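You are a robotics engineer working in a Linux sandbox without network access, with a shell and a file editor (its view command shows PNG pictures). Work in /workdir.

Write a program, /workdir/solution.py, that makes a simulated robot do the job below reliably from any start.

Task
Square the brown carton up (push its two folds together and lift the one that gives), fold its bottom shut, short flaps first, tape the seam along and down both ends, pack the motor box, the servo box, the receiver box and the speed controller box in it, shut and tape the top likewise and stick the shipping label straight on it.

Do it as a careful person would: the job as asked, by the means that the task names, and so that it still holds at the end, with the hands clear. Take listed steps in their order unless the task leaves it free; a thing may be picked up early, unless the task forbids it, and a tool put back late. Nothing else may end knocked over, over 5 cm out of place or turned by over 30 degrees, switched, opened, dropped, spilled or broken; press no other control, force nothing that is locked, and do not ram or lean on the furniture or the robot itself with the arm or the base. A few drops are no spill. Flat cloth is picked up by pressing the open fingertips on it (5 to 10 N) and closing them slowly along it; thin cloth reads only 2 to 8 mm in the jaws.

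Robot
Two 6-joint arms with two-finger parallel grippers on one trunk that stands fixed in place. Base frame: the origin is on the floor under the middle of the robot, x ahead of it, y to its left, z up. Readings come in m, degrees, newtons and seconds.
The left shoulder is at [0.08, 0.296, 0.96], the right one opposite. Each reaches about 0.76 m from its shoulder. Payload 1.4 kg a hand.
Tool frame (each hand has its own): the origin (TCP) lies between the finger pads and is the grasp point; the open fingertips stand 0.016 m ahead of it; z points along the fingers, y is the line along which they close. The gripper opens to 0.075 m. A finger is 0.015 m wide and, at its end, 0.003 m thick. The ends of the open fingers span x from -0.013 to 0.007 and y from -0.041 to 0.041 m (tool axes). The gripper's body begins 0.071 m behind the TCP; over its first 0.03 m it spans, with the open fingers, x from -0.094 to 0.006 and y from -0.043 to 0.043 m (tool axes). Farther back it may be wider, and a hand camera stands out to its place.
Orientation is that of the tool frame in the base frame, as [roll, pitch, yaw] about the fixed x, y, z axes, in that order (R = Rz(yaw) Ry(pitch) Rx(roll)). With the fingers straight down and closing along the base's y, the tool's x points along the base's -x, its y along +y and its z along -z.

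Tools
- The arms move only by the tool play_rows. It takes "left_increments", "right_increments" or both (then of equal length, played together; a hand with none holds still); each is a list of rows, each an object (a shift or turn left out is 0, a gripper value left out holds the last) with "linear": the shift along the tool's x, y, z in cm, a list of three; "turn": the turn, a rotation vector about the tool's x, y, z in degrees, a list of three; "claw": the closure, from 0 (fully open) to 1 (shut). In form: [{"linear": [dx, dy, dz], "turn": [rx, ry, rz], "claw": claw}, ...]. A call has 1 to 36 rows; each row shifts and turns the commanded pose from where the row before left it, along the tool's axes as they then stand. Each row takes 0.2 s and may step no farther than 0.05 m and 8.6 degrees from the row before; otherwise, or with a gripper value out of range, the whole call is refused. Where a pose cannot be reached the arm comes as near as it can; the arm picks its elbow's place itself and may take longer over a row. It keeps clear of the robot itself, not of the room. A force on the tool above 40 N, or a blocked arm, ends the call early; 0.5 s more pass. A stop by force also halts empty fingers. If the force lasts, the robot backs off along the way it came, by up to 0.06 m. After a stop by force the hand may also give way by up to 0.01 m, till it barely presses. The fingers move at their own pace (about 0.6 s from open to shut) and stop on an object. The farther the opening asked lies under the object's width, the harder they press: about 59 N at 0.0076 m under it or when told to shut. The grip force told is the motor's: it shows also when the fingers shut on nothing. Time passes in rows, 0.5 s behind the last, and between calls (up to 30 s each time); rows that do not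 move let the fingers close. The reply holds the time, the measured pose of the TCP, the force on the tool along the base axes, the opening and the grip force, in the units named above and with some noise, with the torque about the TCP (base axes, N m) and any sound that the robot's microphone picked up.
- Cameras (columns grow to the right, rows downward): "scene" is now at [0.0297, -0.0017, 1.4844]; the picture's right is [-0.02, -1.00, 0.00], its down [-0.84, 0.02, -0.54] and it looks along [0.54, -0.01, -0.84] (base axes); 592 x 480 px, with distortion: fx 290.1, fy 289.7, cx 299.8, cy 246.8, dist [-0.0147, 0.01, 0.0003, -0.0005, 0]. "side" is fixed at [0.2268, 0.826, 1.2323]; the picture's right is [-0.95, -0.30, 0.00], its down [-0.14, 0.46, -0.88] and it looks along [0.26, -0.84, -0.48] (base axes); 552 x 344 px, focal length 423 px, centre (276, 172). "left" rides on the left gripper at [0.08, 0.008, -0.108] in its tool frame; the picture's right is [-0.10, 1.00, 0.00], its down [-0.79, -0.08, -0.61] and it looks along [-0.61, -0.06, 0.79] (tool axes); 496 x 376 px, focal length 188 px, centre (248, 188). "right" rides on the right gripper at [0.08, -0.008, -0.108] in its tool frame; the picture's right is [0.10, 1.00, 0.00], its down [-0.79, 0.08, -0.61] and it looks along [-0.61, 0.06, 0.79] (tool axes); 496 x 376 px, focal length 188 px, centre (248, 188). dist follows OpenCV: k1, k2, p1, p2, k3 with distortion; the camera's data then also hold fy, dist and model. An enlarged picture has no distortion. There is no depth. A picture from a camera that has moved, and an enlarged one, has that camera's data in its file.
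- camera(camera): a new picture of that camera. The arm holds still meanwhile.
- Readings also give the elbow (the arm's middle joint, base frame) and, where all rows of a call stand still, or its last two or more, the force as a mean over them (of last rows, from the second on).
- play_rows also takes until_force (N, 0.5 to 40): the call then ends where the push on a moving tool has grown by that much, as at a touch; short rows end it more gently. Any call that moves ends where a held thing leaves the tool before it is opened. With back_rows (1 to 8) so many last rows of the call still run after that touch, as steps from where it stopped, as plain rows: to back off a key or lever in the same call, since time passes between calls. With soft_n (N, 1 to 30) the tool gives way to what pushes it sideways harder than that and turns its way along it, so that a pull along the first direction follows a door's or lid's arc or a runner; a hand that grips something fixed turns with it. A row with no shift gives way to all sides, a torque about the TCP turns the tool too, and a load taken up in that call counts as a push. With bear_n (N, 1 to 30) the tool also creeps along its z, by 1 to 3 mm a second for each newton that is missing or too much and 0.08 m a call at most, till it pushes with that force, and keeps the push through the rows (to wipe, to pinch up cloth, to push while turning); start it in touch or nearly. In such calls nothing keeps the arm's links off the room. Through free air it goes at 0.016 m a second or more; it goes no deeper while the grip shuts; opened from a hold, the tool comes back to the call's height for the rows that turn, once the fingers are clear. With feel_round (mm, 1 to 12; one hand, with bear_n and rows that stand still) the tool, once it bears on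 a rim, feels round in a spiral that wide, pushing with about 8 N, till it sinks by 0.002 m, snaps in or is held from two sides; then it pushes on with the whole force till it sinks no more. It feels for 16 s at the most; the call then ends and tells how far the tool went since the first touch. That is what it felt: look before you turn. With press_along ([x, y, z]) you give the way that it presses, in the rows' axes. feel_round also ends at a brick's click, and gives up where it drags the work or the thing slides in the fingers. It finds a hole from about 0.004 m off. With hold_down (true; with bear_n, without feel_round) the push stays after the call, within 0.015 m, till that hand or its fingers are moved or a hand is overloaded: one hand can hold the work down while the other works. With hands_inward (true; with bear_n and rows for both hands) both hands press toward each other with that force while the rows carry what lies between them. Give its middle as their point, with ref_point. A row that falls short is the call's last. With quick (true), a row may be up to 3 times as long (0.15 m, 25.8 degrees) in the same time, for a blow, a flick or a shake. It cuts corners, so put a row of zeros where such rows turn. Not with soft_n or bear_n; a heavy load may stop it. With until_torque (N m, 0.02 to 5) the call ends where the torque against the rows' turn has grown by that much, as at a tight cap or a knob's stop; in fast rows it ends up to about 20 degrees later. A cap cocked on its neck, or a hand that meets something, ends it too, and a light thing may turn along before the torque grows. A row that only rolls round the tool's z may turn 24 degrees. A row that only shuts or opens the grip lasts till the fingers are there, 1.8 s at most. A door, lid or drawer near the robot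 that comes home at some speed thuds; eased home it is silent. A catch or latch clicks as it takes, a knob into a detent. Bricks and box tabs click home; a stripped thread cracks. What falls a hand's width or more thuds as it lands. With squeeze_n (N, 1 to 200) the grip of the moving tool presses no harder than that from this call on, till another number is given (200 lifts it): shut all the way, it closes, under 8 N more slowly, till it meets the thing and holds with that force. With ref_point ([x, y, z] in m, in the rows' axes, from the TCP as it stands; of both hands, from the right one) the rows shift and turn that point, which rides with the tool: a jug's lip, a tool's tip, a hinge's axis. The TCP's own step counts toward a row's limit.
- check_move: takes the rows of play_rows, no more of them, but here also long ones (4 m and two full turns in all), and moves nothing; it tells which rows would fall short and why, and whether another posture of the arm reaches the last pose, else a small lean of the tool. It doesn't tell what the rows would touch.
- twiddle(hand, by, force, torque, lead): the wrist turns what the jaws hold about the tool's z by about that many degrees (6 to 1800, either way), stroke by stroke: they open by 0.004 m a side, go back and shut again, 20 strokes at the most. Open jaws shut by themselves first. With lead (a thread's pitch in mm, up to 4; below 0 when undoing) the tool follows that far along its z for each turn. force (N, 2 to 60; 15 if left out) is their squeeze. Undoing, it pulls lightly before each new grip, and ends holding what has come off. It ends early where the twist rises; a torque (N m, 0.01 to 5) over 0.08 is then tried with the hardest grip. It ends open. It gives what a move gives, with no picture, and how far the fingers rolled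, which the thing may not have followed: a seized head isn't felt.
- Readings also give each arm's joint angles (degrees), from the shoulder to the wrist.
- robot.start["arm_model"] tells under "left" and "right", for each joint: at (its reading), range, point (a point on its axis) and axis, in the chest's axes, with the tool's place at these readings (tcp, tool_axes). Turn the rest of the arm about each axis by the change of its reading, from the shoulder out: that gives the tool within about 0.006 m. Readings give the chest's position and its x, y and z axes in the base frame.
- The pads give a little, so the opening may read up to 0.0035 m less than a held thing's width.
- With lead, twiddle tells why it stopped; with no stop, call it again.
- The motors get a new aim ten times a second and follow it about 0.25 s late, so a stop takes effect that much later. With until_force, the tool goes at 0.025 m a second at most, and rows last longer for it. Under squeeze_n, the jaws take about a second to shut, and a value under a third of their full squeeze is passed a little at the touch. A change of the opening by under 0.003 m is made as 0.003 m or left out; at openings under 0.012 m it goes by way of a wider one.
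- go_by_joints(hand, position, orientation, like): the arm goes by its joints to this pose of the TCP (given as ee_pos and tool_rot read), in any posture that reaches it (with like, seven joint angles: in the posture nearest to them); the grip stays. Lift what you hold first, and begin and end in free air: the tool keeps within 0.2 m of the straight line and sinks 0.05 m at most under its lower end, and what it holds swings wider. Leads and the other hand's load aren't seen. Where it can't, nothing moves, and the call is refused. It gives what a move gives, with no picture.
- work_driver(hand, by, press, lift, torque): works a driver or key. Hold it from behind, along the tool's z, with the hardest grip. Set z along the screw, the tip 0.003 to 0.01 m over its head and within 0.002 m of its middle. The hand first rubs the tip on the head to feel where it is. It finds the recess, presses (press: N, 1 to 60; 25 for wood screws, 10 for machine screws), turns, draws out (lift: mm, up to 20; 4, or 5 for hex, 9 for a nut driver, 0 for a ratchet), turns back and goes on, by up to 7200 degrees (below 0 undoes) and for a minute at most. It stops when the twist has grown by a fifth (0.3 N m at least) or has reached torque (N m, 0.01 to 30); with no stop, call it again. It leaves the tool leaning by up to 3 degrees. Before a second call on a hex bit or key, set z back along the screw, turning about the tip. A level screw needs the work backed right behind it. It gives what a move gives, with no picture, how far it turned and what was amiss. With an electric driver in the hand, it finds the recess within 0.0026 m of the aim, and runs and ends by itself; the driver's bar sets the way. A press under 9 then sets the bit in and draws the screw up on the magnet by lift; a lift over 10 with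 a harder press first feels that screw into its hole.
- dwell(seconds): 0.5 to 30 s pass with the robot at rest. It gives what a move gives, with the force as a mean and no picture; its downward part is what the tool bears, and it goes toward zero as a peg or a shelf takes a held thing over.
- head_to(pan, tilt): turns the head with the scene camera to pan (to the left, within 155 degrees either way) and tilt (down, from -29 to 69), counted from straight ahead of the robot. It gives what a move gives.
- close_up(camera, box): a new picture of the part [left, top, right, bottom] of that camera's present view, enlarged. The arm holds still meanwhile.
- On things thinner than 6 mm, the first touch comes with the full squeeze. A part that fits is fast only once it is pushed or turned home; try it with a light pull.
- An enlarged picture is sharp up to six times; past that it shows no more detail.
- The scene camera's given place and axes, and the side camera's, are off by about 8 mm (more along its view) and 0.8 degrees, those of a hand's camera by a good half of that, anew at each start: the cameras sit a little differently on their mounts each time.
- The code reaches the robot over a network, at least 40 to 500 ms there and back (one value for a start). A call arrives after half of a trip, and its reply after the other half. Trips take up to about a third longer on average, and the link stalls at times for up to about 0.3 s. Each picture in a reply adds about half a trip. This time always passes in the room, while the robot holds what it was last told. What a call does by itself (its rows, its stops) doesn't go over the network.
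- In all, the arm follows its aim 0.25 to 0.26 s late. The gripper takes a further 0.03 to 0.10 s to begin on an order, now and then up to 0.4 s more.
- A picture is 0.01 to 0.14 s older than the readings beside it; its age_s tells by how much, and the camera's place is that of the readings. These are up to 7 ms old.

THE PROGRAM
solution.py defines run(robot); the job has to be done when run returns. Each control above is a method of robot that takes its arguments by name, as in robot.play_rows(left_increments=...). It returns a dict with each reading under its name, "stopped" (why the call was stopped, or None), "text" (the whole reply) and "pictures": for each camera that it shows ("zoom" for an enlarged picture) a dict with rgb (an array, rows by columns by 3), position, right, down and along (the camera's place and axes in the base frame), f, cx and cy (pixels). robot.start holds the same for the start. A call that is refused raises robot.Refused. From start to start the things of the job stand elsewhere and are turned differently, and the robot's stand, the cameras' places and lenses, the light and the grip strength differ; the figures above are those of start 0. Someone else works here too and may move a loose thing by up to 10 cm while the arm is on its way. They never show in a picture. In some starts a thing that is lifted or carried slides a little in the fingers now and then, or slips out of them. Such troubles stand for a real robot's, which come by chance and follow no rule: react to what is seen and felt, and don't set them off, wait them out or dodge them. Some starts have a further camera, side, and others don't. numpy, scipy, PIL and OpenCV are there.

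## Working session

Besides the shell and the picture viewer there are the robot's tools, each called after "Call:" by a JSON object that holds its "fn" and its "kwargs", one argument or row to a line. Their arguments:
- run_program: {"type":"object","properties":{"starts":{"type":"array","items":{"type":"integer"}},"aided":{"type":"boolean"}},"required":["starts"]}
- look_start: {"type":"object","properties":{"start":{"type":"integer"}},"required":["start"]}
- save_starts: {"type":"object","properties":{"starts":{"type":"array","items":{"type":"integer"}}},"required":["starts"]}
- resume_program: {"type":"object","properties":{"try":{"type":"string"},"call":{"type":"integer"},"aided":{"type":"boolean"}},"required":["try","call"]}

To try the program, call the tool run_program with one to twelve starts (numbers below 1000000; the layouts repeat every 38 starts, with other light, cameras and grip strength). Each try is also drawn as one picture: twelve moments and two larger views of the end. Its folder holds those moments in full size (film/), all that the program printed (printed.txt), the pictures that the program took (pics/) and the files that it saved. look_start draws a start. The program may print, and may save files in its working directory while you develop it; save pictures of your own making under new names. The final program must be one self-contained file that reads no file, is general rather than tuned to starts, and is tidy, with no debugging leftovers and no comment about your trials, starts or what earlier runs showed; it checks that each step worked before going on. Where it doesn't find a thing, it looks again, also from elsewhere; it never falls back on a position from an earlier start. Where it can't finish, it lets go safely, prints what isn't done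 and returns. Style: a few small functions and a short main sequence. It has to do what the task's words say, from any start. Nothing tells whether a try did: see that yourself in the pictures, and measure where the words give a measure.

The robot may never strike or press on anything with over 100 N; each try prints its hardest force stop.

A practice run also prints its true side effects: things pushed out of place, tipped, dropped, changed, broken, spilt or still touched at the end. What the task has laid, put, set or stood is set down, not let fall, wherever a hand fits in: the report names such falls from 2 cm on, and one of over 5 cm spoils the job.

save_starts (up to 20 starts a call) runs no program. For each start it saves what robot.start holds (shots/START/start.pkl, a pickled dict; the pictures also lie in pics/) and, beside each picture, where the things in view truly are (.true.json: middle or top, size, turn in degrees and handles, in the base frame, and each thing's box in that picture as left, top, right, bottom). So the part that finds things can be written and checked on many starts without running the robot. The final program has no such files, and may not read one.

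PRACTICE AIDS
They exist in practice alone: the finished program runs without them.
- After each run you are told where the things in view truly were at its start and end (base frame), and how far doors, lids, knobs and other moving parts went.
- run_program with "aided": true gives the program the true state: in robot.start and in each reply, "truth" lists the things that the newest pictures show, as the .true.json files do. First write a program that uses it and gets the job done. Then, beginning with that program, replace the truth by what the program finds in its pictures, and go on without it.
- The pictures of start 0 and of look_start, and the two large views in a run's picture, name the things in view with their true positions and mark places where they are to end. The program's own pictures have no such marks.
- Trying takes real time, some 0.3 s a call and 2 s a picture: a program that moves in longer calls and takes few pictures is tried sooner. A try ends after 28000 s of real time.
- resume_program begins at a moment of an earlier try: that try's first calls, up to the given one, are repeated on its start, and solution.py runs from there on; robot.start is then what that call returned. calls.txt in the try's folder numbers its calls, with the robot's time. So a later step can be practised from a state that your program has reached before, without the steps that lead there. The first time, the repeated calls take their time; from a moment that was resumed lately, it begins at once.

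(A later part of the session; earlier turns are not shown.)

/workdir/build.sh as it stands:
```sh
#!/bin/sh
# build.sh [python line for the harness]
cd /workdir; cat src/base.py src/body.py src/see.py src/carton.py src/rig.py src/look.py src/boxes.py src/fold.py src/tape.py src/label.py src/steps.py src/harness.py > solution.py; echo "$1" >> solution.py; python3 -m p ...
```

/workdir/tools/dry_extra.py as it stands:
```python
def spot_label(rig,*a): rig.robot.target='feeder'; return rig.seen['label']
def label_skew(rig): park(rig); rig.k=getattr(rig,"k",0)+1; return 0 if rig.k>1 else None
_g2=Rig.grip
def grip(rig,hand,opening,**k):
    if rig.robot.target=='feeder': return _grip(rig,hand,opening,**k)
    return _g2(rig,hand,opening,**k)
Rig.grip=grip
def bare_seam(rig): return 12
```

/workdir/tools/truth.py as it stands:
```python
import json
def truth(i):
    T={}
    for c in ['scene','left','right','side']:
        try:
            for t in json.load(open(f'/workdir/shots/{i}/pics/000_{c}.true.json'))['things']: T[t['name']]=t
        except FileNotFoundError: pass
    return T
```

```bash
cd /workdir; ./build.sh "ROLLS=1"; (python3 tools/dry.py > /tmp/dry.txt 2>&1 &) ; echo started
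```

```text
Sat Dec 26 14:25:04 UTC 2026
started
```

Call:
{"fn": "run_program", "kwargs": {
  "starts": [11,12,13,4,8,9,10,15],
  "aided": true
}}

```text
start 11: the program ran to its end; ended at 1616 s after 717 calls; force stops 0; side effects: none; picture: runs/120_start11/film.png
truly, at the start (base frame, m): brown carton middle [0.484, 0.187, 0.722], turned -83.0 degrees; motor box middle [0.382, -0.251, 0.739], turned -87.0 degrees; brown carton inside top [0.44, 0.181, 0.798], turned -83.0 degrees; servo box middle [0.362, -0.13, 0.735], turned 178.0 degrees; receiver box middle [0.524, -0.249, 0.732], turned -92.0 degrees; speed controller box middle [0.616, -0.122, 0.734], turned 84.0 degrees; shipping label middle [0.546, 0.378, 0.795], turned -92.0 degrees; brown carton left bottom flap middle [0.396, 0.207, 0.728], turned to 0.0 degrees (shut 90.0, open 0.0); brown carton front bottom flap middle [0.396, 0.176, 0.722], turned to 0.0 degrees (shut 90.0, open 0.0); brown carton left wall middle [0.48, 0.216, 0.728], turned to 2.0 degrees (shut 90.0, open 0.0); brown carton back bottom flap middle [0.413, 0.027, 0.731], turned to 0.0 degrees (shut 90.0, open 0.0); brown carton right bottom flap middle [0.42, -0.002, 0.724], turned to -0.0 degrees (shut 90.0, open 0.0); brown carton back wall middle [0.501, 0.038, 0.731], turned to 178.0 degrees (shut 90.0, open 0.0); brown carton left top flap middle [0.565, 0.226, 0.728], turned to 0.0 degrees (shut 90.0, open 0.0); brown carton front top flap middle [0.572, 0.197, 0.722], turned to 0.0 degrees (shut 90.0, open 0.0); brown carton right wall middle [0.504, 0.008, 0.724], turned to 2.0 degrees (shut 90.0, open 0.0)
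truly, at the end (base frame, m): brown carton middle [0.494, 0.02, 0.772], turned -139.0 degrees; motor box middle [0.451, 0.041, 0.745], turned -139.0 degrees; brown carton inside top [0.444, 0.078, 0.728], turned -139.0 degrees; servo box middle [0.508, 0.091, 0.742], turned -140.0 degrees; receiver box middle [0.385, 0.071, 0.739], turned 41.0 degrees; speed controller box middle [0.461, 0.132, 0.741], turned 41.0 degrees; shipping label middle [0.423, 0.092, 0.825], turned -48.0 degrees; hexacopter third motor middle [0.462, -0.719, 1.048], turned to -0.0 degrees (shut 0.0, open 360.0)
truly, parts that move: brown carton left bottom flap turns from 90 (shut) to 0 (open) degrees: 0 at the start, 0 to 144.7 on the way, 89.7 at the end; brown carton front bottom flap turns from 90 (shut) to 0 (open) degrees: 0 at the start, 0 to 90.3 on the way, 90 at the end; brown carton left wall turns from 90 (shut) to 0 (open) degrees: 2 at the start, 2 to 135 on the way, 90.6 at the end; brown carton back bottom flap turns from 90 (shut) to 0 (open) degrees: 0 at the start, 0 to 90.3 on the way, 90 at the end; brown carton right bottom flap turns from 90 (shut) to 0 (open) degrees: -0 at the start, -0 to 144.6 on the way, 89.7 at the end; brown carton back wall turns from 90 (shut) to 0 (open) degrees: 178 at the start, 45 to 178 on the way, 89.4 at the end; brown carton left top flap turns from 90 (shut) to 0 (open) degrees: 0 at the start, -109.8 to 142.3 on the way, 90 at the end; brown carton front top flap turns from 90 (shut) to 0 (open) degrees: 0 at the start, -25.4 to 90.3 on the way, 90.2 at the end
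Once more, since the servo box is not in the fingers.
Once more, since the fold has not given.

start 12: the program ran to its end; ended at 629 s after 290 calls; force stops 2, the hardest at 40 N; side effects: none; picture: runs/120_start12/film.png
truly, at the start (base frame, m): brown carton middle [0.475, 0.285, 0.722], turned -90.0 degrees; motor box middle [0.344, -0.174, 0.739], turned -65.0 degrees; brown carton inside top [0.43, 0.285, 0.798], turned -90.0 degrees; servo box middle [0.511, -0.241, 0.735], turned 115.0 degrees; receiver box middle [0.432, -0.211, 0.732], turned -96.0 degrees; speed controller box middle [0.505, -0.089, 0.734], turned 131.0 degrees; shipping label middle [0.61, 0.48, 0.795], turned -90.0 degrees; brown carton left bottom flap middle [0.39, 0.315, 0.728], turned to 0.0 degrees (shut 90.0, open 0.0); brown carton front bottom flap middle [0.386, 0.285, 0.722], turned to 0.0 degrees (shut 90.0, open 0.0); hexacopter third motor middle [0.512, -0.619, 1.048], turned to -0.0 degrees (shut 0.0, open 360.0); brown carton back bottom flap middle [0.386, 0.135, 0.731], turned to 0.0 degrees (shut 90.0, open 0.0); brown carton left wall middle [0.475, 0.315, 0.728], turned to 2.0 degrees (shut 90.0, open 0.0); brown carton right bottom flap middle [0.39, 0.105, 0.724], turned to -0.0 degrees (shut 90.0, open 0.0); brown carton back wall middle [0.475, 0.135, 0.731], turned to 178.0 degrees (shut 90.0, open 0.0); brown carton right wall middle [0.475, 0.105, 0.724], turned to 2.0 degrees (shut 90.0, open 0.0); brown carton left top flap middle [0.56, 0.315, 0.728], turned to 0.0 degrees (shut 90.0, open 0.0)
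truly, at the end (base frame, m): brown carton middle [0.469, -0.141, 0.722], turned -67.0 degrees; motor box middle [0.349, -0.34, 0.739], turned 21.0 degrees; brown carton inside top [0.428, -0.159, 0.798], turned -67.0 degrees; servo box middle [0.445, -0.327, 0.735], turned 177.0 degrees; receiver box middle [0.535, -0.278, 0.732], turned -160.0 degrees; speed controller box middle [0.597, -0.343, 0.734], turned 144.0 degrees; shipping label middle [0.61, 0.48, 0.795], turned -90.0 degrees
truly, parts that move: brown carton left bottom flap turns from 90 (shut) to 0 (open) degrees: 0 at the start, 0 to 0 on the way, 0 at the end; brown carton front bottom flap turns from 90 (shut) to 0 (open) degrees: 0 at the start, 0 to 1.2 on the way, 1.1 at the end; hexacopter third motor turns from 0 (shut) to 360 (open) degrees: -0 at the start, -0 to -0 on the way, -0 at the end; brown carton back bottom flap turns from 90 (shut) to 0 (open) degrees: 0 at the start, 0 to 0 on the way, -0 at the end; brown carton left wall turns from 90 (shut) to 0 (open) degrees: 2 at the start, 2 to 135 on the way, 96.5 at the end; brown carton right bottom flap turns from 90 (shut) to 0 (open) degrees: -0 at the start, -0 to 0.2 on the way, 0.2 at the end; brown carton back wall turns from 90 (shut) to 0 (open) degrees: 178 at the start, 45 to 178 on the way, 87.5 at the end; brown carton right wall turns from 90 (shut) to 0 (open) degrees: 2 at the start, 2 to 135 on the way, 92.5 at the end
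Once more, since the right arm was stopped on its way.
Once more, since the right arm was stopped on its way.
FAILED in stand_up call 290 File "solution.py", line 1382, in stand_up | File "solution.py", line 1349, in roll_to | File "solution.py", line 973, in persist | raise Trouble(what) | <run_path>.Trouble: the carton does not tip over

start 13: the program ran to its end; ended at 1673 s after 543 calls; force stops 2, the hardest at 53 N; side effects: none; picture: runs/120_start13/film.png
truly, at the start (base frame, m): brown carton middle [0.443, 0.134, 0.722], turned -88.0 degrees; motor box middle [0.613, -0.344, 0.739], turned 100.0 degrees; brown carton inside top [0.398, 0.132, 0.798], turned -88.0 degrees; servo box middle [0.315, -0.319, 0.735], turned -142.0 degrees; receiver box middle [0.466, -0.326, 0.732], turned -60.0 degrees; speed controller box middle [0.459, -0.215, 0.734], turned 32.0 degrees; shipping label middle [0.563, 0.313, 0.795], turned -94.0 degrees; brown carton right bottom flap middle [0.365, -0.049, 0.724], turned to -0.0 degrees (shut 90.0, open 0.0); brown carton back bottom flap middle [0.36, -0.019, 0.731], turned to 0.0 degrees (shut 90.0, open 0.0); brown carton right wall middle [0.45, -0.046, 0.724], turned to 2.0 degrees (shut 90.0, open 0.0); brown carton back wall middle [0.449, -0.016, 0.731], turned to 178.0 degrees (shut 90.0, open 0.0); brown carton right top flap middle [0.535, -0.043, 0.724], turned to -0.0 degrees (shut 90.0, open 0.0); brown carton back top flap middle [0.537, -0.012, 0.731], turned to 0.0 degrees (shut 90.0, open 0.0); brown carton front bottom flap middle [0.354, 0.131, 0.722], turned to 0.0 degrees (shut 90.0, open 0.0); brown carton left bottom flap middle [0.357, 0.161, 0.728], turned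 to 0.0 degrees (shut 90.0, open 0.0); red tape gun middle [0.514, 0.502, 0.749], turned 13.0 degrees
truly, at the end (base frame, m): brown carton middle [0.506, -0.017, 0.772], turned -135.0 degrees; motor box middle [0.461, 0.004, 0.745], turned 45.0 degrees; brown carton inside top [0.451, 0.038, 0.728], turned -135.0 degrees; servo box middle [0.518, 0.056, 0.742], turned -134.0 degrees; receiver box middle [0.395, 0.026, 0.739], turned 47.0 degrees; speed controller box middle [0.468, 0.091, 0.741], turned 46.0 degrees; shipping label middle [0.563, 0.313, 0.795], turned -94.0 degrees; red tape gun middle [0.341, 0.487, 0.749], turned 97.0 degrees; hexacopter third motor middle [0.462, -0.769, 1.048], turned to -0.0 degrees (shut 0.0, open 360.0)
truly, parts that move: brown carton right bottom flap turns from 90 (shut) to 0 (open) degrees: -0 at the start, -0.1 to 144.1 on the way, 89.7 at the end; brown carton back bottom flap turns from 90 (shut) to 0 (open) degrees: 0 at the start, 0 to 90.3 on the way, 90 at the end; brown carton right wall turns from 90 (shut) to 0 (open) degrees: 2 at the start, 2 to 135 on the way, 89.6 at the end; brown carton back wall turns from 90 (shut) to 0 (open) degrees: 178 at the start, 45 to 178 on the way, 90.4 at the end; brown carton right top flap turns from 90 (shut) to 0 (open) degrees: -0 at the start, -107.7 to 137.4 on the way, 83.1 at the end; brown carton back top flap turns from 90 (shut) to 0 (open) degrees: 0 at the start, -23.3 to 29.4 on the way, 16.5 at the end; brown carton front bottom flap turns from 90 (shut) to 0 (open) degrees: 0 at the start, 0 to 90.3 on the way, 90 at the end; brown carton left bottom flap turns from 90 (shut) to 0 (open) degrees: 0 at the start, -0.5 to 144.8 on the way, 89.7 at the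 end
Once more, since a hand was stopped.
Once more, since a hand was stopped.
Once more, since the right hand cannot reach [ 0.53 -0.05  0.9 ].
FAILED in fold_long_flaps call 543 File "solution.py", line 2045, in run | File "solution.py", line 1494, in fold_long_flaps | File "solution.py", line 973, in persist | raise Trouble(what) | <run_path>.Trouble: the long flaps do not fold

start 4: the program ran to its end; ended at 518 s after 241 calls; force stops 0; side effects: none; picture: runs/120_start4/film.png
truly, at the start (base frame, m): brown carton middle [0.496, 0.144, 0.722], turned -124.0 degrees; motor box middle [0.397, -0.259, 0.739], turned 49.0 degrees; brown carton inside top [0.459, 0.169, 0.798], turned -124.0 degrees; servo box middle [0.309, -0.24, 0.735], turned -89.0 degrees; receiver box middle [0.536, -0.251, 0.732], turned 135.0 degrees; speed controller box middle [0.35, -0.136, 0.734], turned -28.0 degrees; shipping label middle [0.58, 0.413, 0.795], turned -105.0 degrees; brown carton front bottom flap middle [0.422, 0.194, 0.722], turned to 0.0 degrees (shut 90.0, open 0.0); brown carton left bottom flap middle [0.442, 0.217, 0.728], turned to 0.0 degrees (shut 90.0, open 0.0); brown carton back bottom flap middle [0.338, 0.07, 0.731], turned to 0.0 degrees (shut 90.0, open 0.0); brown carton right bottom flap middle [0.324, 0.043, 0.724], turned to -0.0 degrees (shut 90.0, open 0.0); brown carton left wall middle [0.513, 0.169, 0.728], turned to 2.0 degrees (shut 90.0, open 0.0); brown carton right wall middle [0.395, -0.005, 0.724], turned to 2.0 degrees (shut 90.0, open 0.0); brown carton back wall middle [0.412, 0.02, 0.731], turned to 178.0 degrees (shut 90.0, open 0.0); brown carton back top flap middle [0.485, -0.029, 0.731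], turned to 0.0 degrees (shut 90.0, open 0.0); brown carton left top flap middle [0.583, 0.122, 0.728], turned to 0.0 degrees (shut 90.0, open 0.0)
truly, at the end (base frame, m): brown carton middle [0.415, 0.133, 0.722], turned -92.0 degrees; motor box middle [0.37, -0.334, 0.739], turned -8.0 degrees; brown carton inside top [0.37, 0.134, 0.798], turned -92.0 degrees; servo box middle [0.309, -0.24, 0.735], turned -89.0 degrees; receiver box middle [0.291, -0.352, 0.732], turned 106.0 degrees; speed controller box middle [0.44, -0.377, 0.734], turned 47.0 degrees; shipping label middle [0.58, 0.413, 0.795], turned -105.0 degrees; hexacopter third motor middle [0.462, -0.669, 1.048], turned to -0.0 degrees (shut 0.0, open 360.0)
truly, parts that move: brown carton front bottom flap turns from 90 (shut) to 0 (open) degrees: 0 at the start, 0 to 0.1 on the way, 0.1 at the end; brown carton left bottom flap turns from 90 (shut) to 0 (open) degrees: 0 at the start, 0 to 0.4 on the way, 0.2 at the end; brown carton back bottom flap turns from 90 (shut) to 0 (open) degrees: 0 at the start, 0 to 0 on the way, 0 at the end; brown carton right bottom flap turns from 90 (shut) to 0 (open) degrees: -0 at the start, -0 to -0 on the way, 0 at the end; brown carton left wall turns from 90 (shut) to 0 (open) degrees: 2 at the start, 2 to 2 on the way, 2 at the end; brown carton right wall turns from 90 (shut) to 0 (open) degrees: 2 at the start, 2 to 2 on the way, 2 at the end; brown carton back wall turns from 90 (shut) to 0 (open) degrees: 178 at the start, 178 to 178 on the way, 178 at the end; brown carton back top flap turns from 90 (shut) to 0 (open) degrees: 0 at the start, 0 to 0 on the way, 0 at the end
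FAILED in lay_straight call 241 File "solution.py", line 2045, in run | File "solution.py", line 1209, in lay_straight | File "solution.py", line 973, in persist | raise Trouble(what) | <run_path>.Trouble: the flat carton does not come to lie straight

start 8: the program ran to its end; ended at 612 s after 240 calls; force stops 0; side effects: none; picture: runs/120_start8/film.png
truly, at the start (base frame, m): brown carton middle [0.464, 0.112, 0.722], turned -74.0 degrees; motor box middle [0.388, -0.332, 0.739], turned 112.0 degrees; brown carton inside top [0.421, 0.1, 0.798], turned -74.0 degrees; servo box middle [0.34, -0.089, 0.735], turned 87.0 degrees; receiver box middle [0.351, -0.216, 0.732], turned -48.0 degrees; speed controller box middle [0.587, -0.183, 0.734], turned 1.0 degrees; shipping label middle [0.543, 0.324, 0.795], turned -90.0 degrees; brown carton left bottom flap middle [0.374, 0.118, 0.728], turned to 0.0 degrees (shut 90.0, open 0.0); brown carton front bottom flap middle [0.379, 0.088, 0.722], turned to 0.0 degrees (shut 90.0, open 0.0); brown carton left wall middle [0.456, 0.141, 0.728], turned to 2.0 degrees (shut 90.0, open 0.0); brown carton back bottom flap middle [0.42, -0.056, 0.731], turned to 0.0 degrees (shut 90.0, open 0.0); brown carton left top flap middle [0.537, 0.165, 0.728], turned to 0.0 degrees (shut 90.0, open 0.0); brown carton front top flap middle [0.549, 0.137, 0.722], turned to 0.0 degrees (shut 90.0, open 0.0); brown carton back wall middle [0.506, -0.032, 0.731], turned to 178.0 degrees (shut 90.0, open 0.0); label feeder middle [0.569, 0.324, 0.757], turned -90.0 degrees; brown carton back top flap middle [0.591, -0.007, 0.731], turned to 0.0 degrees (shut 90.0, open 0.0)
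truly, at the end (base frame, m): brown carton middle [0.452, -0.181, 0.722], turned -72.0 degrees; motor box middle [0.394, -0.351, 0.739], turned 106.0 degrees; brown carton inside top [0.41, -0.194, 0.798], turned -72.0 degrees; servo box middle [0.323, -0.374, 0.735], turned -76.0 degrees; receiver box middle [0.428, -0.4, 0.732], turned 14.0 degrees; speed controller box middle [0.641, -0.257, 0.734], turned 46.0 degrees; shipping label middle [0.543, 0.324, 0.795], turned -90.0 degrees; hexacopter third motor middle [0.462, -0.769, 1.048], turned to -0.0 degrees (shut 0.0, open 360.0)
truly, parts that move: brown carton left bottom flap turns from 90 (shut) to 0 (open) degrees: 0 at the start, 0 to 0 on the way, -0 at the end; brown carton front bottom flap turns from 90 (shut) to 0 (open) degrees: 0 at the start, 0 to 1.2 on the way, 0.9 at the end; brown carton left wall turns from 90 (shut) to 0 (open) degrees: 2 at the start, 2 to 135 on the way, 92.6 at the end; brown carton back bottom flap turns from 90 (shut) to 0 (open) degrees: 0 at the start, 0 to 0 on the way, 0 at the end; brown carton left top flap turns from 90 (shut) to 0 (open) degrees: 0 at the start, 0 to 0 on the way, -0 at the end; brown carton front top flap turns from 90 (shut) to 0 (open) degrees: 0 at the start, 0 to 1 on the way, 0.9 at the end; brown carton back wall turns from 90 (shut) to 0 (open) degrees: 178 at the start, 45 to 178 on the way, 87.4 at the end; brown carton back top flap turns from 90 (shut) to 0 (open) degrees: 0 at the start, 0 to 0 on the way, 0 at the end
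FAILED in stand_up call 240 File "solution.py", line 1382, in stand_up | File "solution.py", line 1349, in roll_to | File "solution.py", line 973, in persist | raise Trouble(what) | <run_path>.Trouble: the carton does not tip over

start 9: the program ran to its end; ended at 1789 s after 763 calls; force stops 0; side effects: none; picture: runs/120_start9/film.png
truly, at the start (base frame, m): motor box middle [0.361, -0.326, 0.739], turned -53.0 degrees; brown carton inside top [0.358, 0.104, 0.798], turned -69.0 degrees; servo box middle [0.357, -0.216, 0.735], turned 59.0 degrees; receiver box middle [0.514, -0.197, 0.732], turned 80.0 degrees; speed controller box middle [0.62, 0.133, 0.734], turned -2.0 degrees; shipping label middle [0.581, 0.342, 0.795], turned -70.0 degrees; brown carton left bottom flap middle [0.31, 0.118, 0.728], turned to 0.0 degrees (shut 90.0, open 0.0); brown carton front bottom flap middle [0.317, 0.088, 0.722], turned to 0.0 degrees (shut 90.0, open 0.0); brown carton left wall middle [0.389, 0.148, 0.728], turned to 2.0 degrees (shut 90.0, open 0.0); brown carton back bottom flap middle [0.37, -0.052, 0.731], turned to 0.0 degrees (shut 90.0, open 0.0); brown carton right bottom flap middle [0.385, -0.079, 0.724], turned to -0.0 degrees (shut 90.0, open 0.0); brown carton left top flap middle [0.469, 0.178, 0.728], turned to 0.0 degrees (shut 90.0, open 0.0); brown carton front top flap middle [0.483, 0.151, 0.722], turned to 0.0 degrees (shut 90.0, open 0.0); brown carton back wall middle [0.453, -0.02, 0.731], turned to 178.0 degrees (shut 90.0, open 0.0); brown carton right wall middle [0.464, -0.049, 0.724], turned to 2.0 degrees (shut 90.0, open 0.0); brown carton back top flap middle [0.536, 0.011, 0.731], turned to 0.0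 degrees (shut 90.0, open 0.0)
truly, at the end (base frame, m): brown carton middle [0.487, 0.014, 0.772], turned -143.0 degrees; motor box middle [0.445, 0.04, 0.745], turned 37.0 degrees; brown carton inside top [0.44, 0.076, 0.728], turned -143.0 degrees; servo box middle [0.503, 0.082, 0.742], turned 37.0 degrees; receiver box middle [0.379, 0.074, 0.752], turned -140.0 degrees; speed controller box middle [0.446, 0.119, 0.741], turned 40.0 degrees; shipping label middle [0.424, 0.088, 0.825], turned -53.0 degrees; hexacopter third motor middle [0.462, -0.719, 1.048], turned to -0.0 degrees (shut 0.0, open 360.0)
truly, parts that move: brown carton left bottom flap turns from 90 (shut) to 0 (open) degrees: 0 at the start, 0 to 144.6 on the way, 89.7 at the end; brown carton front bottom flap turns from 90 (shut) to 0 (open) degrees: 0 at the start, 0 to 90.3 on the way, 90 at the end; brown carton left wall turns from 90 (shut) to 0 (open) degrees: 2 at the start, 2 to 135 on the way, 90.4 at the end; brown carton back bottom flap turns from 90 (shut) to 0 (open) degrees: 0 at the start, 0 to 90.3 on the way, 90 at the end; brown carton right bottom flap turns from 90 (shut) to 0 (open) degrees: -0 at the start, -0 to 146.2 on the way, 89.7 at the end; brown carton left top flap turns from 90 (shut) to 0 (open) degrees: 0 at the start, -109.8 to 140.2 on the way, 90 at the end; brown carton front top flap turns from 90 (shut) to 0 (open) degrees: 0 at the start, -27.4 to 90.3 on the way, 90.1 at the end; brown carton back wall turns from 90 (shut) to 0 (open) degrees: 178 at the start, 45 to 178 on the way, 89.6 at the end
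Once more, since the speed controller box has been moved.
Once more, since the speed controller box has been moved.
Once more, since the speed controller box is not in the fingers.
Once more, since the speed controller box is not in the fingers.
Once more, since the speed controller box has been moved.
Once more, since the speed controller box has been moved.

start 10: the program ran to its end; ended at 1584 s after 621 calls; force stops 0; side effects: none; picture: runs/120_start10/film.png
truly, at the start (base frame, m): motor box middle [0.378, -0.291, 0.739], turned 86.0 degrees; brown carton inside top [0.448, 0.113, 0.798], turned -104.0 degrees; servo box middle [0.295, -0.37, 0.735], turned 89.0 degrees; receiver box middle [0.389, -0.388, 0.732], turned 0.0 degrees; speed controller box middle [0.465, -0.21, 0.734], turned 2.0 degrees; shipping label middle [0.56, 0.33, 0.795], turned -90.0 degrees; brown carton right bottom flap middle [0.366, -0.052, 0.724], turned to -0.0 degrees (shut 90.0, open 0.0); brown carton right wall middle [0.449, -0.073, 0.724], turned to 2.0 degrees (shut 90.0, open 0.0); brown carton back bottom flap middle [0.37, -0.022, 0.731], turned to 0.0 degrees (shut 90.0, open 0.0); brown carton back wall middle [0.456, -0.043, 0.731], turned to 178.0 degrees (shut 90.0, open 0.0); red tape gun middle [0.459, 0.484, 0.749], turned 10.0 degrees; brown carton back top flap middle [0.542, -0.065, 0.731], turned to 0.0 degrees (shut 90.0, open 0.0); brown carton front bottom flap middle [0.405, 0.123, 0.722], turned to 0.0 degrees (shut 90.0, open 0.0); label feeder middle [0.586, 0.33, 0.757], turned -90.0 degrees; brown carton left bottom flap middle [0.416, 0.152, 0.728], turned to 0.0 degrees (shut 90.0, open 0.0); brown carton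 left wall middle [0.499, 0.131, 0.728], turned to 2.0 degrees (shut 90.0, open 0.0)
truly, at the end (base frame, m): brown carton middle [0.469, 0.021, 0.772], turned -151.0 degrees; motor box middle [0.432, 0.053, 0.745], turned -150.0 degrees; brown carton inside top [0.432, 0.088, 0.728], turned -151.0 degrees; servo box middle [0.497, 0.091, 0.742], turned -149.0 degrees; receiver box middle [0.372, 0.089, 0.739], turned 30.0 degrees; speed controller box middle [0.461, 0.14, 0.741], turned 30.0 degrees; shipping label middle [0.414, 0.105, 0.826], turned -61.0 degrees; hexacopter third motor middle [0.462, -0.769, 1.048], turned to -0.0 degrees (shut 0.0, open 360.0)
truly, parts that move: brown carton right bottom flap turns from 90 (shut) to 0 (open) degrees: -0 at the start, -0 to 143.4 on the way, 89.7 at the end; brown carton right wall turns from 90 (shut) to 0 (open) degrees: 2 at the start, 2 to 135 on the way, 90.3 at the end; brown carton back bottom flap turns from 90 (shut) to 0 (open) degrees: 0 at the start, 0 to 90.3 on the way, 90 at the end; brown carton back wall turns from 90 (shut) to 0 (open) degrees: 178 at the start, 45 to 178 on the way, 89.7 at the end; brown carton back top flap turns from 90 (shut) to 0 (open) degrees: 0 at the start, -21 to 90.3 on the way, 90.3 at the end; brown carton front bottom flap turns from 90 (shut) to 0 (open) degrees: 0 at the start, 0 to 90.3 on the way, 90 at the end; brown carton left bottom flap turns from 90 (shut) to 0 (open) degrees: 0 at the start, 0 to 145.4 on the way, 89.7 at the end; brown carton left wall turns from 90 (shut) to 0 (open) degrees: 2 at the start, 2 to 135 on the way, 90.3 at the end

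start 15: the program ran to its end; ended at 1664 s after 629 calls; force stops 0; side effects: none; picture: runs/120_start15/film.png
truly, at the start (base frame, m): brown carton middle [0.373, 0.127, 0.722], turned -94.0 degrees; motor box middle [0.569, -0.27, 0.739], turned -101.0 degrees; brown carton inside top [0.328, 0.13, 0.798], turned -94.0 degrees; servo box middle [0.447, -0.374, 0.735], turned 75.0 degrees; receiver box middle [0.429, -0.224, 0.732], turned 34.0 degrees; speed controller box middle [0.54, -0.132, 0.734], turned -75.0 degrees; shipping label middle [0.555, 0.377, 0.795], turned -91.0 degrees; brown carton left wall middle [0.375, 0.157, 0.728], turned to 2.0 degrees (shut 90.0, open 0.0); brown carton left bottom flap middle [0.29, 0.162, 0.728], turned to 0.0 degrees (shut 90.0, open 0.0); brown carton front bottom flap middle [0.284, 0.133, 0.722], turned to 0.0 degrees (shut 90.0, open 0.0); brown carton left top flap middle [0.46, 0.152, 0.728], turned to 0.0 degrees (shut 90.0, open 0.0); brown carton front top flap middle [0.462, 0.122, 0.722], turned to 0.0 degrees (shut 90.0, open 0.0); brown carton back wall middle [0.364, -0.022, 0.731], turned to 178.0 degrees (shut 90.0, open 0.0); brown carton back bottom flap middle [0.275, -0.017, 0.731], turned to 0.0 degrees (shut 90.0, open 0.0); brown carton back top flap middle [0.452, -0.028, 0.731], turned to 0.0 degrees (shut 90.0, open 0.0); brown carton right wall middle [0.362, -0.053, 0.724], turned to 2.0 degrees (shut 90.0, open 0.0)
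truly, at the end (base frame, m): brown carton middle [0.486, 0.022, 0.772], turned -143.0 degrees; motor box middle [0.445, 0.051, 0.745], turned 38.0 degrees; brown carton inside top [0.44, 0.083, 0.728], turned -143.0 degrees; servo box middle [0.507, 0.095, 0.742], turned -140.0 degrees; receiver box middle [0.38, 0.081, 0.739], turned 39.0 degrees; speed controller box middle [0.464, 0.138, 0.741], turned 40.0 degrees; shipping label middle [0.418, 0.096, 0.825], turned -52.0 degrees; hexacopter third motor middle [0.462, -0.719, 1.048], turned to -0.0 degrees (shut 0.0, open 360.0)
truly, parts that move: brown carton left wall turns from 90 (shut) to 0 (open) degrees: 2 at the start, 2 to 135 on the way, 89.8 at the end; brown carton left bottom flap turns from 90 (shut) to 0 (open) degrees: 0 at the start, 0 to 146.3 on the way, 89.7 at the end; brown carton front bottom flap turns from 90 (shut) to 0 (open) degrees: 0 at the start, 0 to 90.3 on the way, 90 at the end; brown carton left top flap turns from 90 (shut) to 0 (open) degrees: 0 at the start, -103.9 to 137.1 on the way, 90 at the end; brown carton front top flap turns from 90 (shut) to 0 (open) degrees: 0 at the start, -27.6 to 90.3 on the way, 90.2 at the end; brown carton back wall turns from 90 (shut) to 0 (open) degrees: 178 at the start, 45 to 178 on the way, 90.2 at the end; brown carton back bottom flap turns from 90 (shut) to 0 (open) degrees: 0 at the start, 0 to 90.3 on the way, 90 at the end; brown carton back top flap turns from 90 (shut) to 0 (open) degrees: 0 at the start, -22.5 to 90.3 on the way, 90.3 at the end
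```

```bash
cd /workdir; cat /tmp/dry.txt | cut -c1-150 | head -45; for s in 12 8; do echo "--- $s"; sed -n '/== 2/,$p' runs/120_start$s/log.txt | cut -c1-150 | head -24; done; echo --- 4; sed -n '/== 2/,$p' runs/120_start4/log.txt | cut -c1-150 | head -20
```

```text
1 calls 1 cpu 1 0 FAIL clear_table TypeError('spot_box() takes 3 positional arguments but 4 were given') ['shift_box', 'shift_box', 'take_box']
0 calls 1 cpu 1 0 FAIL clear_table TypeError('spot_box() takes 3 positional arguments but 4 were given') ['shift_box', 'shift_box', 'take_box']
2 calls 1 cpu 1 0 FAIL clear_table TypeError('spot_box() takes 3 positional arguments but 4 were given') ['shift_box', 'shift_box', 'take_box']
3 calls 1 cpu 1 0 FAIL clear_table TypeError('spot_box() takes 3 positional arguments but 4 were given') ['shift_box', 'shift_box', 'take_box']
4 calls 1 cpu 1 0 FAIL clear_table TypeError('spot_box() takes 3 positional arguments but 4 were given') ['shift_box', 'shift_box', 'take_box']
5 calls 1 cpu 1 0 FAIL clear_table TypeError('spot_box() takes 3 positional arguments but 4 were given') ['shift_box', 'shift_box', 'take_box']
6 calls 1 cpu 1 0 FAIL clear_table TypeError('spot_box() takes 3 positional arguments but 4 were given') ['shift_box', 'shift_box', 'take_box']
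7 calls 1 cpu 1 0 FAIL clear_table TypeError('spot_box() takes 3 positional arguments but 4 were given') ['shift_box', 'shift_box', 'take_box']
8 calls 1 cpu 1 0 FAIL clear_table TypeError('spot_box() takes 3 positional arguments but 4 were given') ['shift_box', 'shift_box', 'take_box']
9 calls 1 cpu 1 0 FAIL clear_table TypeError('spot_box() takes 3 positional arguments but 4 were given') ['shift_box', 'shift_box', 'take_box']
10 calls 1 cpu 1 0 FAIL clear_table TypeError('spot_box() takes 3 positional arguments but 4 were given') ['shift_box', 'shift_box', 'take_box']
11 calls 1 cpu 1 0 FAIL clear_table TypeError('spot_box() takes 3 positional arguments but 4 were given') ['shift_box', 'shift_box', 'take_box']
12 calls 1 cpu 1 0 FAIL clear_table TypeError('spot_box() takes 3 positional arguments but 4 were given') ['shift_box', 'shift_box', 'take_box']
13 calls 1 cpu 1 0 FAIL clear_table TypeError('spot_box() takes 3 positional arguments but 4 were given') ['shift_box', 'shift_box', 'take_box']
14 calls 1 cpu 1 0 FAIL clear_table TypeError('spot_box() takes 3 positional arguments but 4 were given') ['shift_box', 'shift_box', 'take_box']
15 calls 1 cpu 1 0 FAIL clear_table TypeError('spot_box() takes 3 positional arguments but 4 were given') ['shift_box', 'shift_box', 'take_box']
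16 calls 1 cpu 1 0 FAIL clear_table TypeError('spot_box() takes 3 positional arguments but 4 were given') ['shift_box', 'shift_box', 'take_box']
17 calls 1 cpu 1 0 FAIL clear_table TypeError('spot_box() takes 3 positional arguments but 4 were given') ['shift_box', 'shift_box', 'take_box']
18 calls 1 cpu 1 0 FAIL clear_table TypeError('spot_box() takes 3 positional arguments but 4 were given') ['shift_box', 'shift_box', 'take_box']
20 calls 1 cpu 1 0 FAIL clear_table TypeError('spot_box() takes 3 positional arguments but 4 were given') ['shift_box', 'shift_box', 'take_box']
21 calls 1 cpu 1 0 FAIL clear_table TypeError('spot_box() takes 3 positional arguments but 4 were given') ['shift_box', 'shift_box', 'take_box']
22 calls 1 cpu 1 0 FAIL clear_table TypeError('spot_box() takes 3 positional arguments but 4 were given') ['shift_box', 'shift_box', 'take_box']
23 calls 1 cpu 1 0 FAIL clear_table TypeError('spot_box() takes 3 positional arguments but 4 were given') ['shift_box', 'shift_box', 'take_box']
19 calls 150 cpu 7 0 tape_seam:arms -1(start_strip/roll_tape) FAIL pack TypeError('spot_box() takes 3 positional arguments but 4 were given') ['<lambd
25 calls 1 cpu 1 0 FAIL clear_table TypeError('spot_box() takes 3 positional arguments but 4 were given') ['shift_box', 'shift_box', 'take_box']
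24 calls 1 cpu 1 0 FAIL clear_table TypeError('spot_box() takes 3 positional arguments but 4 were given') ['shift_box', 'shift_box', 'take_box']
26 calls 1 cpu 1 0 FAIL clear_table TypeError('spot_box() takes 3 positional arguments but 4 were given') ['shift_box', 'shift_box', 'take_box']
27 calls 1 cpu 1 0 FAIL clear_table TypeError('spot_box() takes 3 positional arguments but 4 were given') ['shift_box', 'shift_box', 'take_box']
28 calls 1 cpu 1 0 FAIL clear_table TypeError('spot_box() takes 3 positional arguments but 4 were given') ['shift_box', 'shift_box', 'take_box']
29 calls 1 cpu 1 0 FAIL clear_table TypeError('spot_box() takes 3 positional arguments but 4 were given') ['shift_box', 'shift_box', 'take_box']
30 calls 1 cpu 2 0 FAIL clear_table TypeError('spot_box() takes 3 positional arguments but 4 were given') ['shift_box', 'shift_box', 'take_box']
31 calls 2 cpu 2 0 FAIL clear_table TypeError('spot_box() takes 3 positional arguments but 4 were given') ['shift_box', 'shift_box', 'take_box']
33 calls 1 cpu 0 0 FAIL clear_table TypeError('spot_box() takes 3 positional arguments but 4 were given') ['shift_box', 'shift_box', 'take_box']
32 calls 1 cpu 1 0 FAIL clear_table TypeError('spot_box() takes 3 positional arguments but 4 were given') ['shift_box', 'shift_box', 'take_box']
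34 calls 1 cpu 1 0 FAIL clear_table TypeError('spot_box() takes 3 positional arguments but 4 were given') ['shift_box', 'shift_box', 'take_box']
35 calls 2 cpu 1 0 FAIL clear_table TypeError('spot_box() takes 3 positional arguments but 4 were given') ['shift_box', 'shift_box', 'take_box']
36 calls 1 cpu 1 0 FAIL clear_table TypeError('spot_box() takes 3 positional arguments but 4 were given') ['shift_box', 'shift_box', 'take_box']
37 calls 1 cpu 1 0 FAIL clear_table TypeError('spot_box() takes 3 positional arguments but 4 were given') ['shift_box', 'shift_box', 'take_box']
--- 12
== 2 clear_table done: call 224, clock 348, cpu 23
== 3 lay_straight done: call 239, clock 409, cpu 6
   #240 carton r0 387 87 90 2 |  s0.17 err 0 -4 0 0 ?
   #241 carton r0 387 87 90 2 |  s0.16 err -1 -4 0 0 ?
   #260 carton r0 384 142 91 94 |  s0.11 err -1 -6 0 0 ? flaps ? ? ? 0 ? ? ? ?
== 4 square_up done: call 260, clock 476, cpu 6
   #261 carton r0 384 142 91 93 |  s0.10 err -1 -5 0 0 ? flaps ? ? ? 0 ? ? ? ?
   #270 carton r0 381 173 90 53 |  s0.02 err -75 332 0 -28 ?
   #271 carton r0 480 104 87 115 |  s0.04 err 22 186 0 -31 ?
   #272 carton r0 459 -120 119 86 |  s0.13 err 0 -1 0 1 ?
   #282 carton r0 469 -140 113 93 |  s0.13 err 2 -3 0 0 ?
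   #283 stand_up stopped in row 26 (right hand): the force on the tool passed its limit at 40 N (the readings are from after the stop); the command
Once more, since the right arm was stopped on its way.
   #284 stand_up right hand out of reach, approached as far as the arm can: row 3 (row 3: joint 4 at its end (1 is at the shoulder); short by 0.009
   #286 carton r0 469 -140 113 93 |  s0.14 err 2 -3 0 0 ?
   #287 stand_up stopped in row 31 (right hand): the force on the tool passed its limit at 40 N (the readings are from after the stop); the command
Once more, since the right arm was stopped on its way.
   #290 carton r0 469 -140 114 93 |  s0.14 err 2 -3 0 1 ?
FAILED in stand_up call 290 File "solution.py", line 1382, in stand_up | File "solution.py", line 1349, in roll_to | File "solution.py", line 973, in 
--- 8
== 2 clear_table done: call 172, clock 303, cpu 10
== 3 lay_straight done: call 180, clock 338, cpu 3
   #181 carton r0 389 39 96 2 |  s0.16 err 2 -3 0 0 ?
   #182 carton r0 389 39 96 2 |  s0.16 err 2 -3 0 0 ?
   #201 carton r0 379 92 96 85 |  s0.14 err 1 -2 0 0 ?
== 4 square_up done: call 201, clock 407, cpu 6
   #202 carton r0 379 92 96 85 |  s0.14 err 1 -2 0 0 ?
   #211 carton r90 401 128 87 56 |  s0.02 err -96 305 125 -35 ?
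   #212 carton r0 425 121 89 94 |  s0.04 err -10 248 0 -33 ?
   #213 carton r0 434 -131 122 93 |  s0.18 err 1 -3 0 0 ?
   #222 carton r0 441 -148 116 92 |  s0.17 err 0 0 0 0 ?
   #231 carton r0 447 -163 111 92 |  s0.17 err 0 0 0 0 ?
   #240 carton r0 451 -178 108 92 |  s0.17 err 0 0 0 0 ?
FAILED in stand_up call 240 File "solution.py", line 1382, in stand_up | File "solution.py", line 1349, in roll_to | File "solution.py", line 973, in 
--- 4
== 2 clear_table done: call 198, clock 342, cpu 14
FAILED in lay_straight call 241 File "solution.py", line 2045, in run | File "solution.py", line 1209, in lay_straight | File "solution.py", line 973,
```

```bash
cd /workdir; ls; wc -l src/*; cat build.sh; ls runs | tail -12
```

```text
__pycache__
build.sh
exp
old
pics
runs
shots
solution.py
src
start0
tools
v
   152 src/base.py
    85 src/body.py
   200 src/boxes.py
    33 src/carton.py
    76 src/dev.py
   119 src/dev_old.py
   344 src/fold.py
   130 src/harness.py
    90 src/label.py
   216 src/look.py
   187 src/rig.py
   277 src/see.py
    34 src/steps.py
   342 src/tape.py
    75 src/vision0.py
  2360 total
#!/bin/sh
# build.sh [python line for the harness]
cd /workdir; cat src/base.py src/body.py src/see.py src/carton.py src/rig.py src/look.py src/boxes.py src/fold.py src/tape.py src/label.py src/steps.py src/harness.py > solution.py; echo "$1" >> solution.py; python3 -m py_compile solution.py; date
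116_start14
117_start14
118_start14
119_start14
120_start10
120_start11
120_start12
120_start13
120_start15
120_start4
120_start8
120_start9
```

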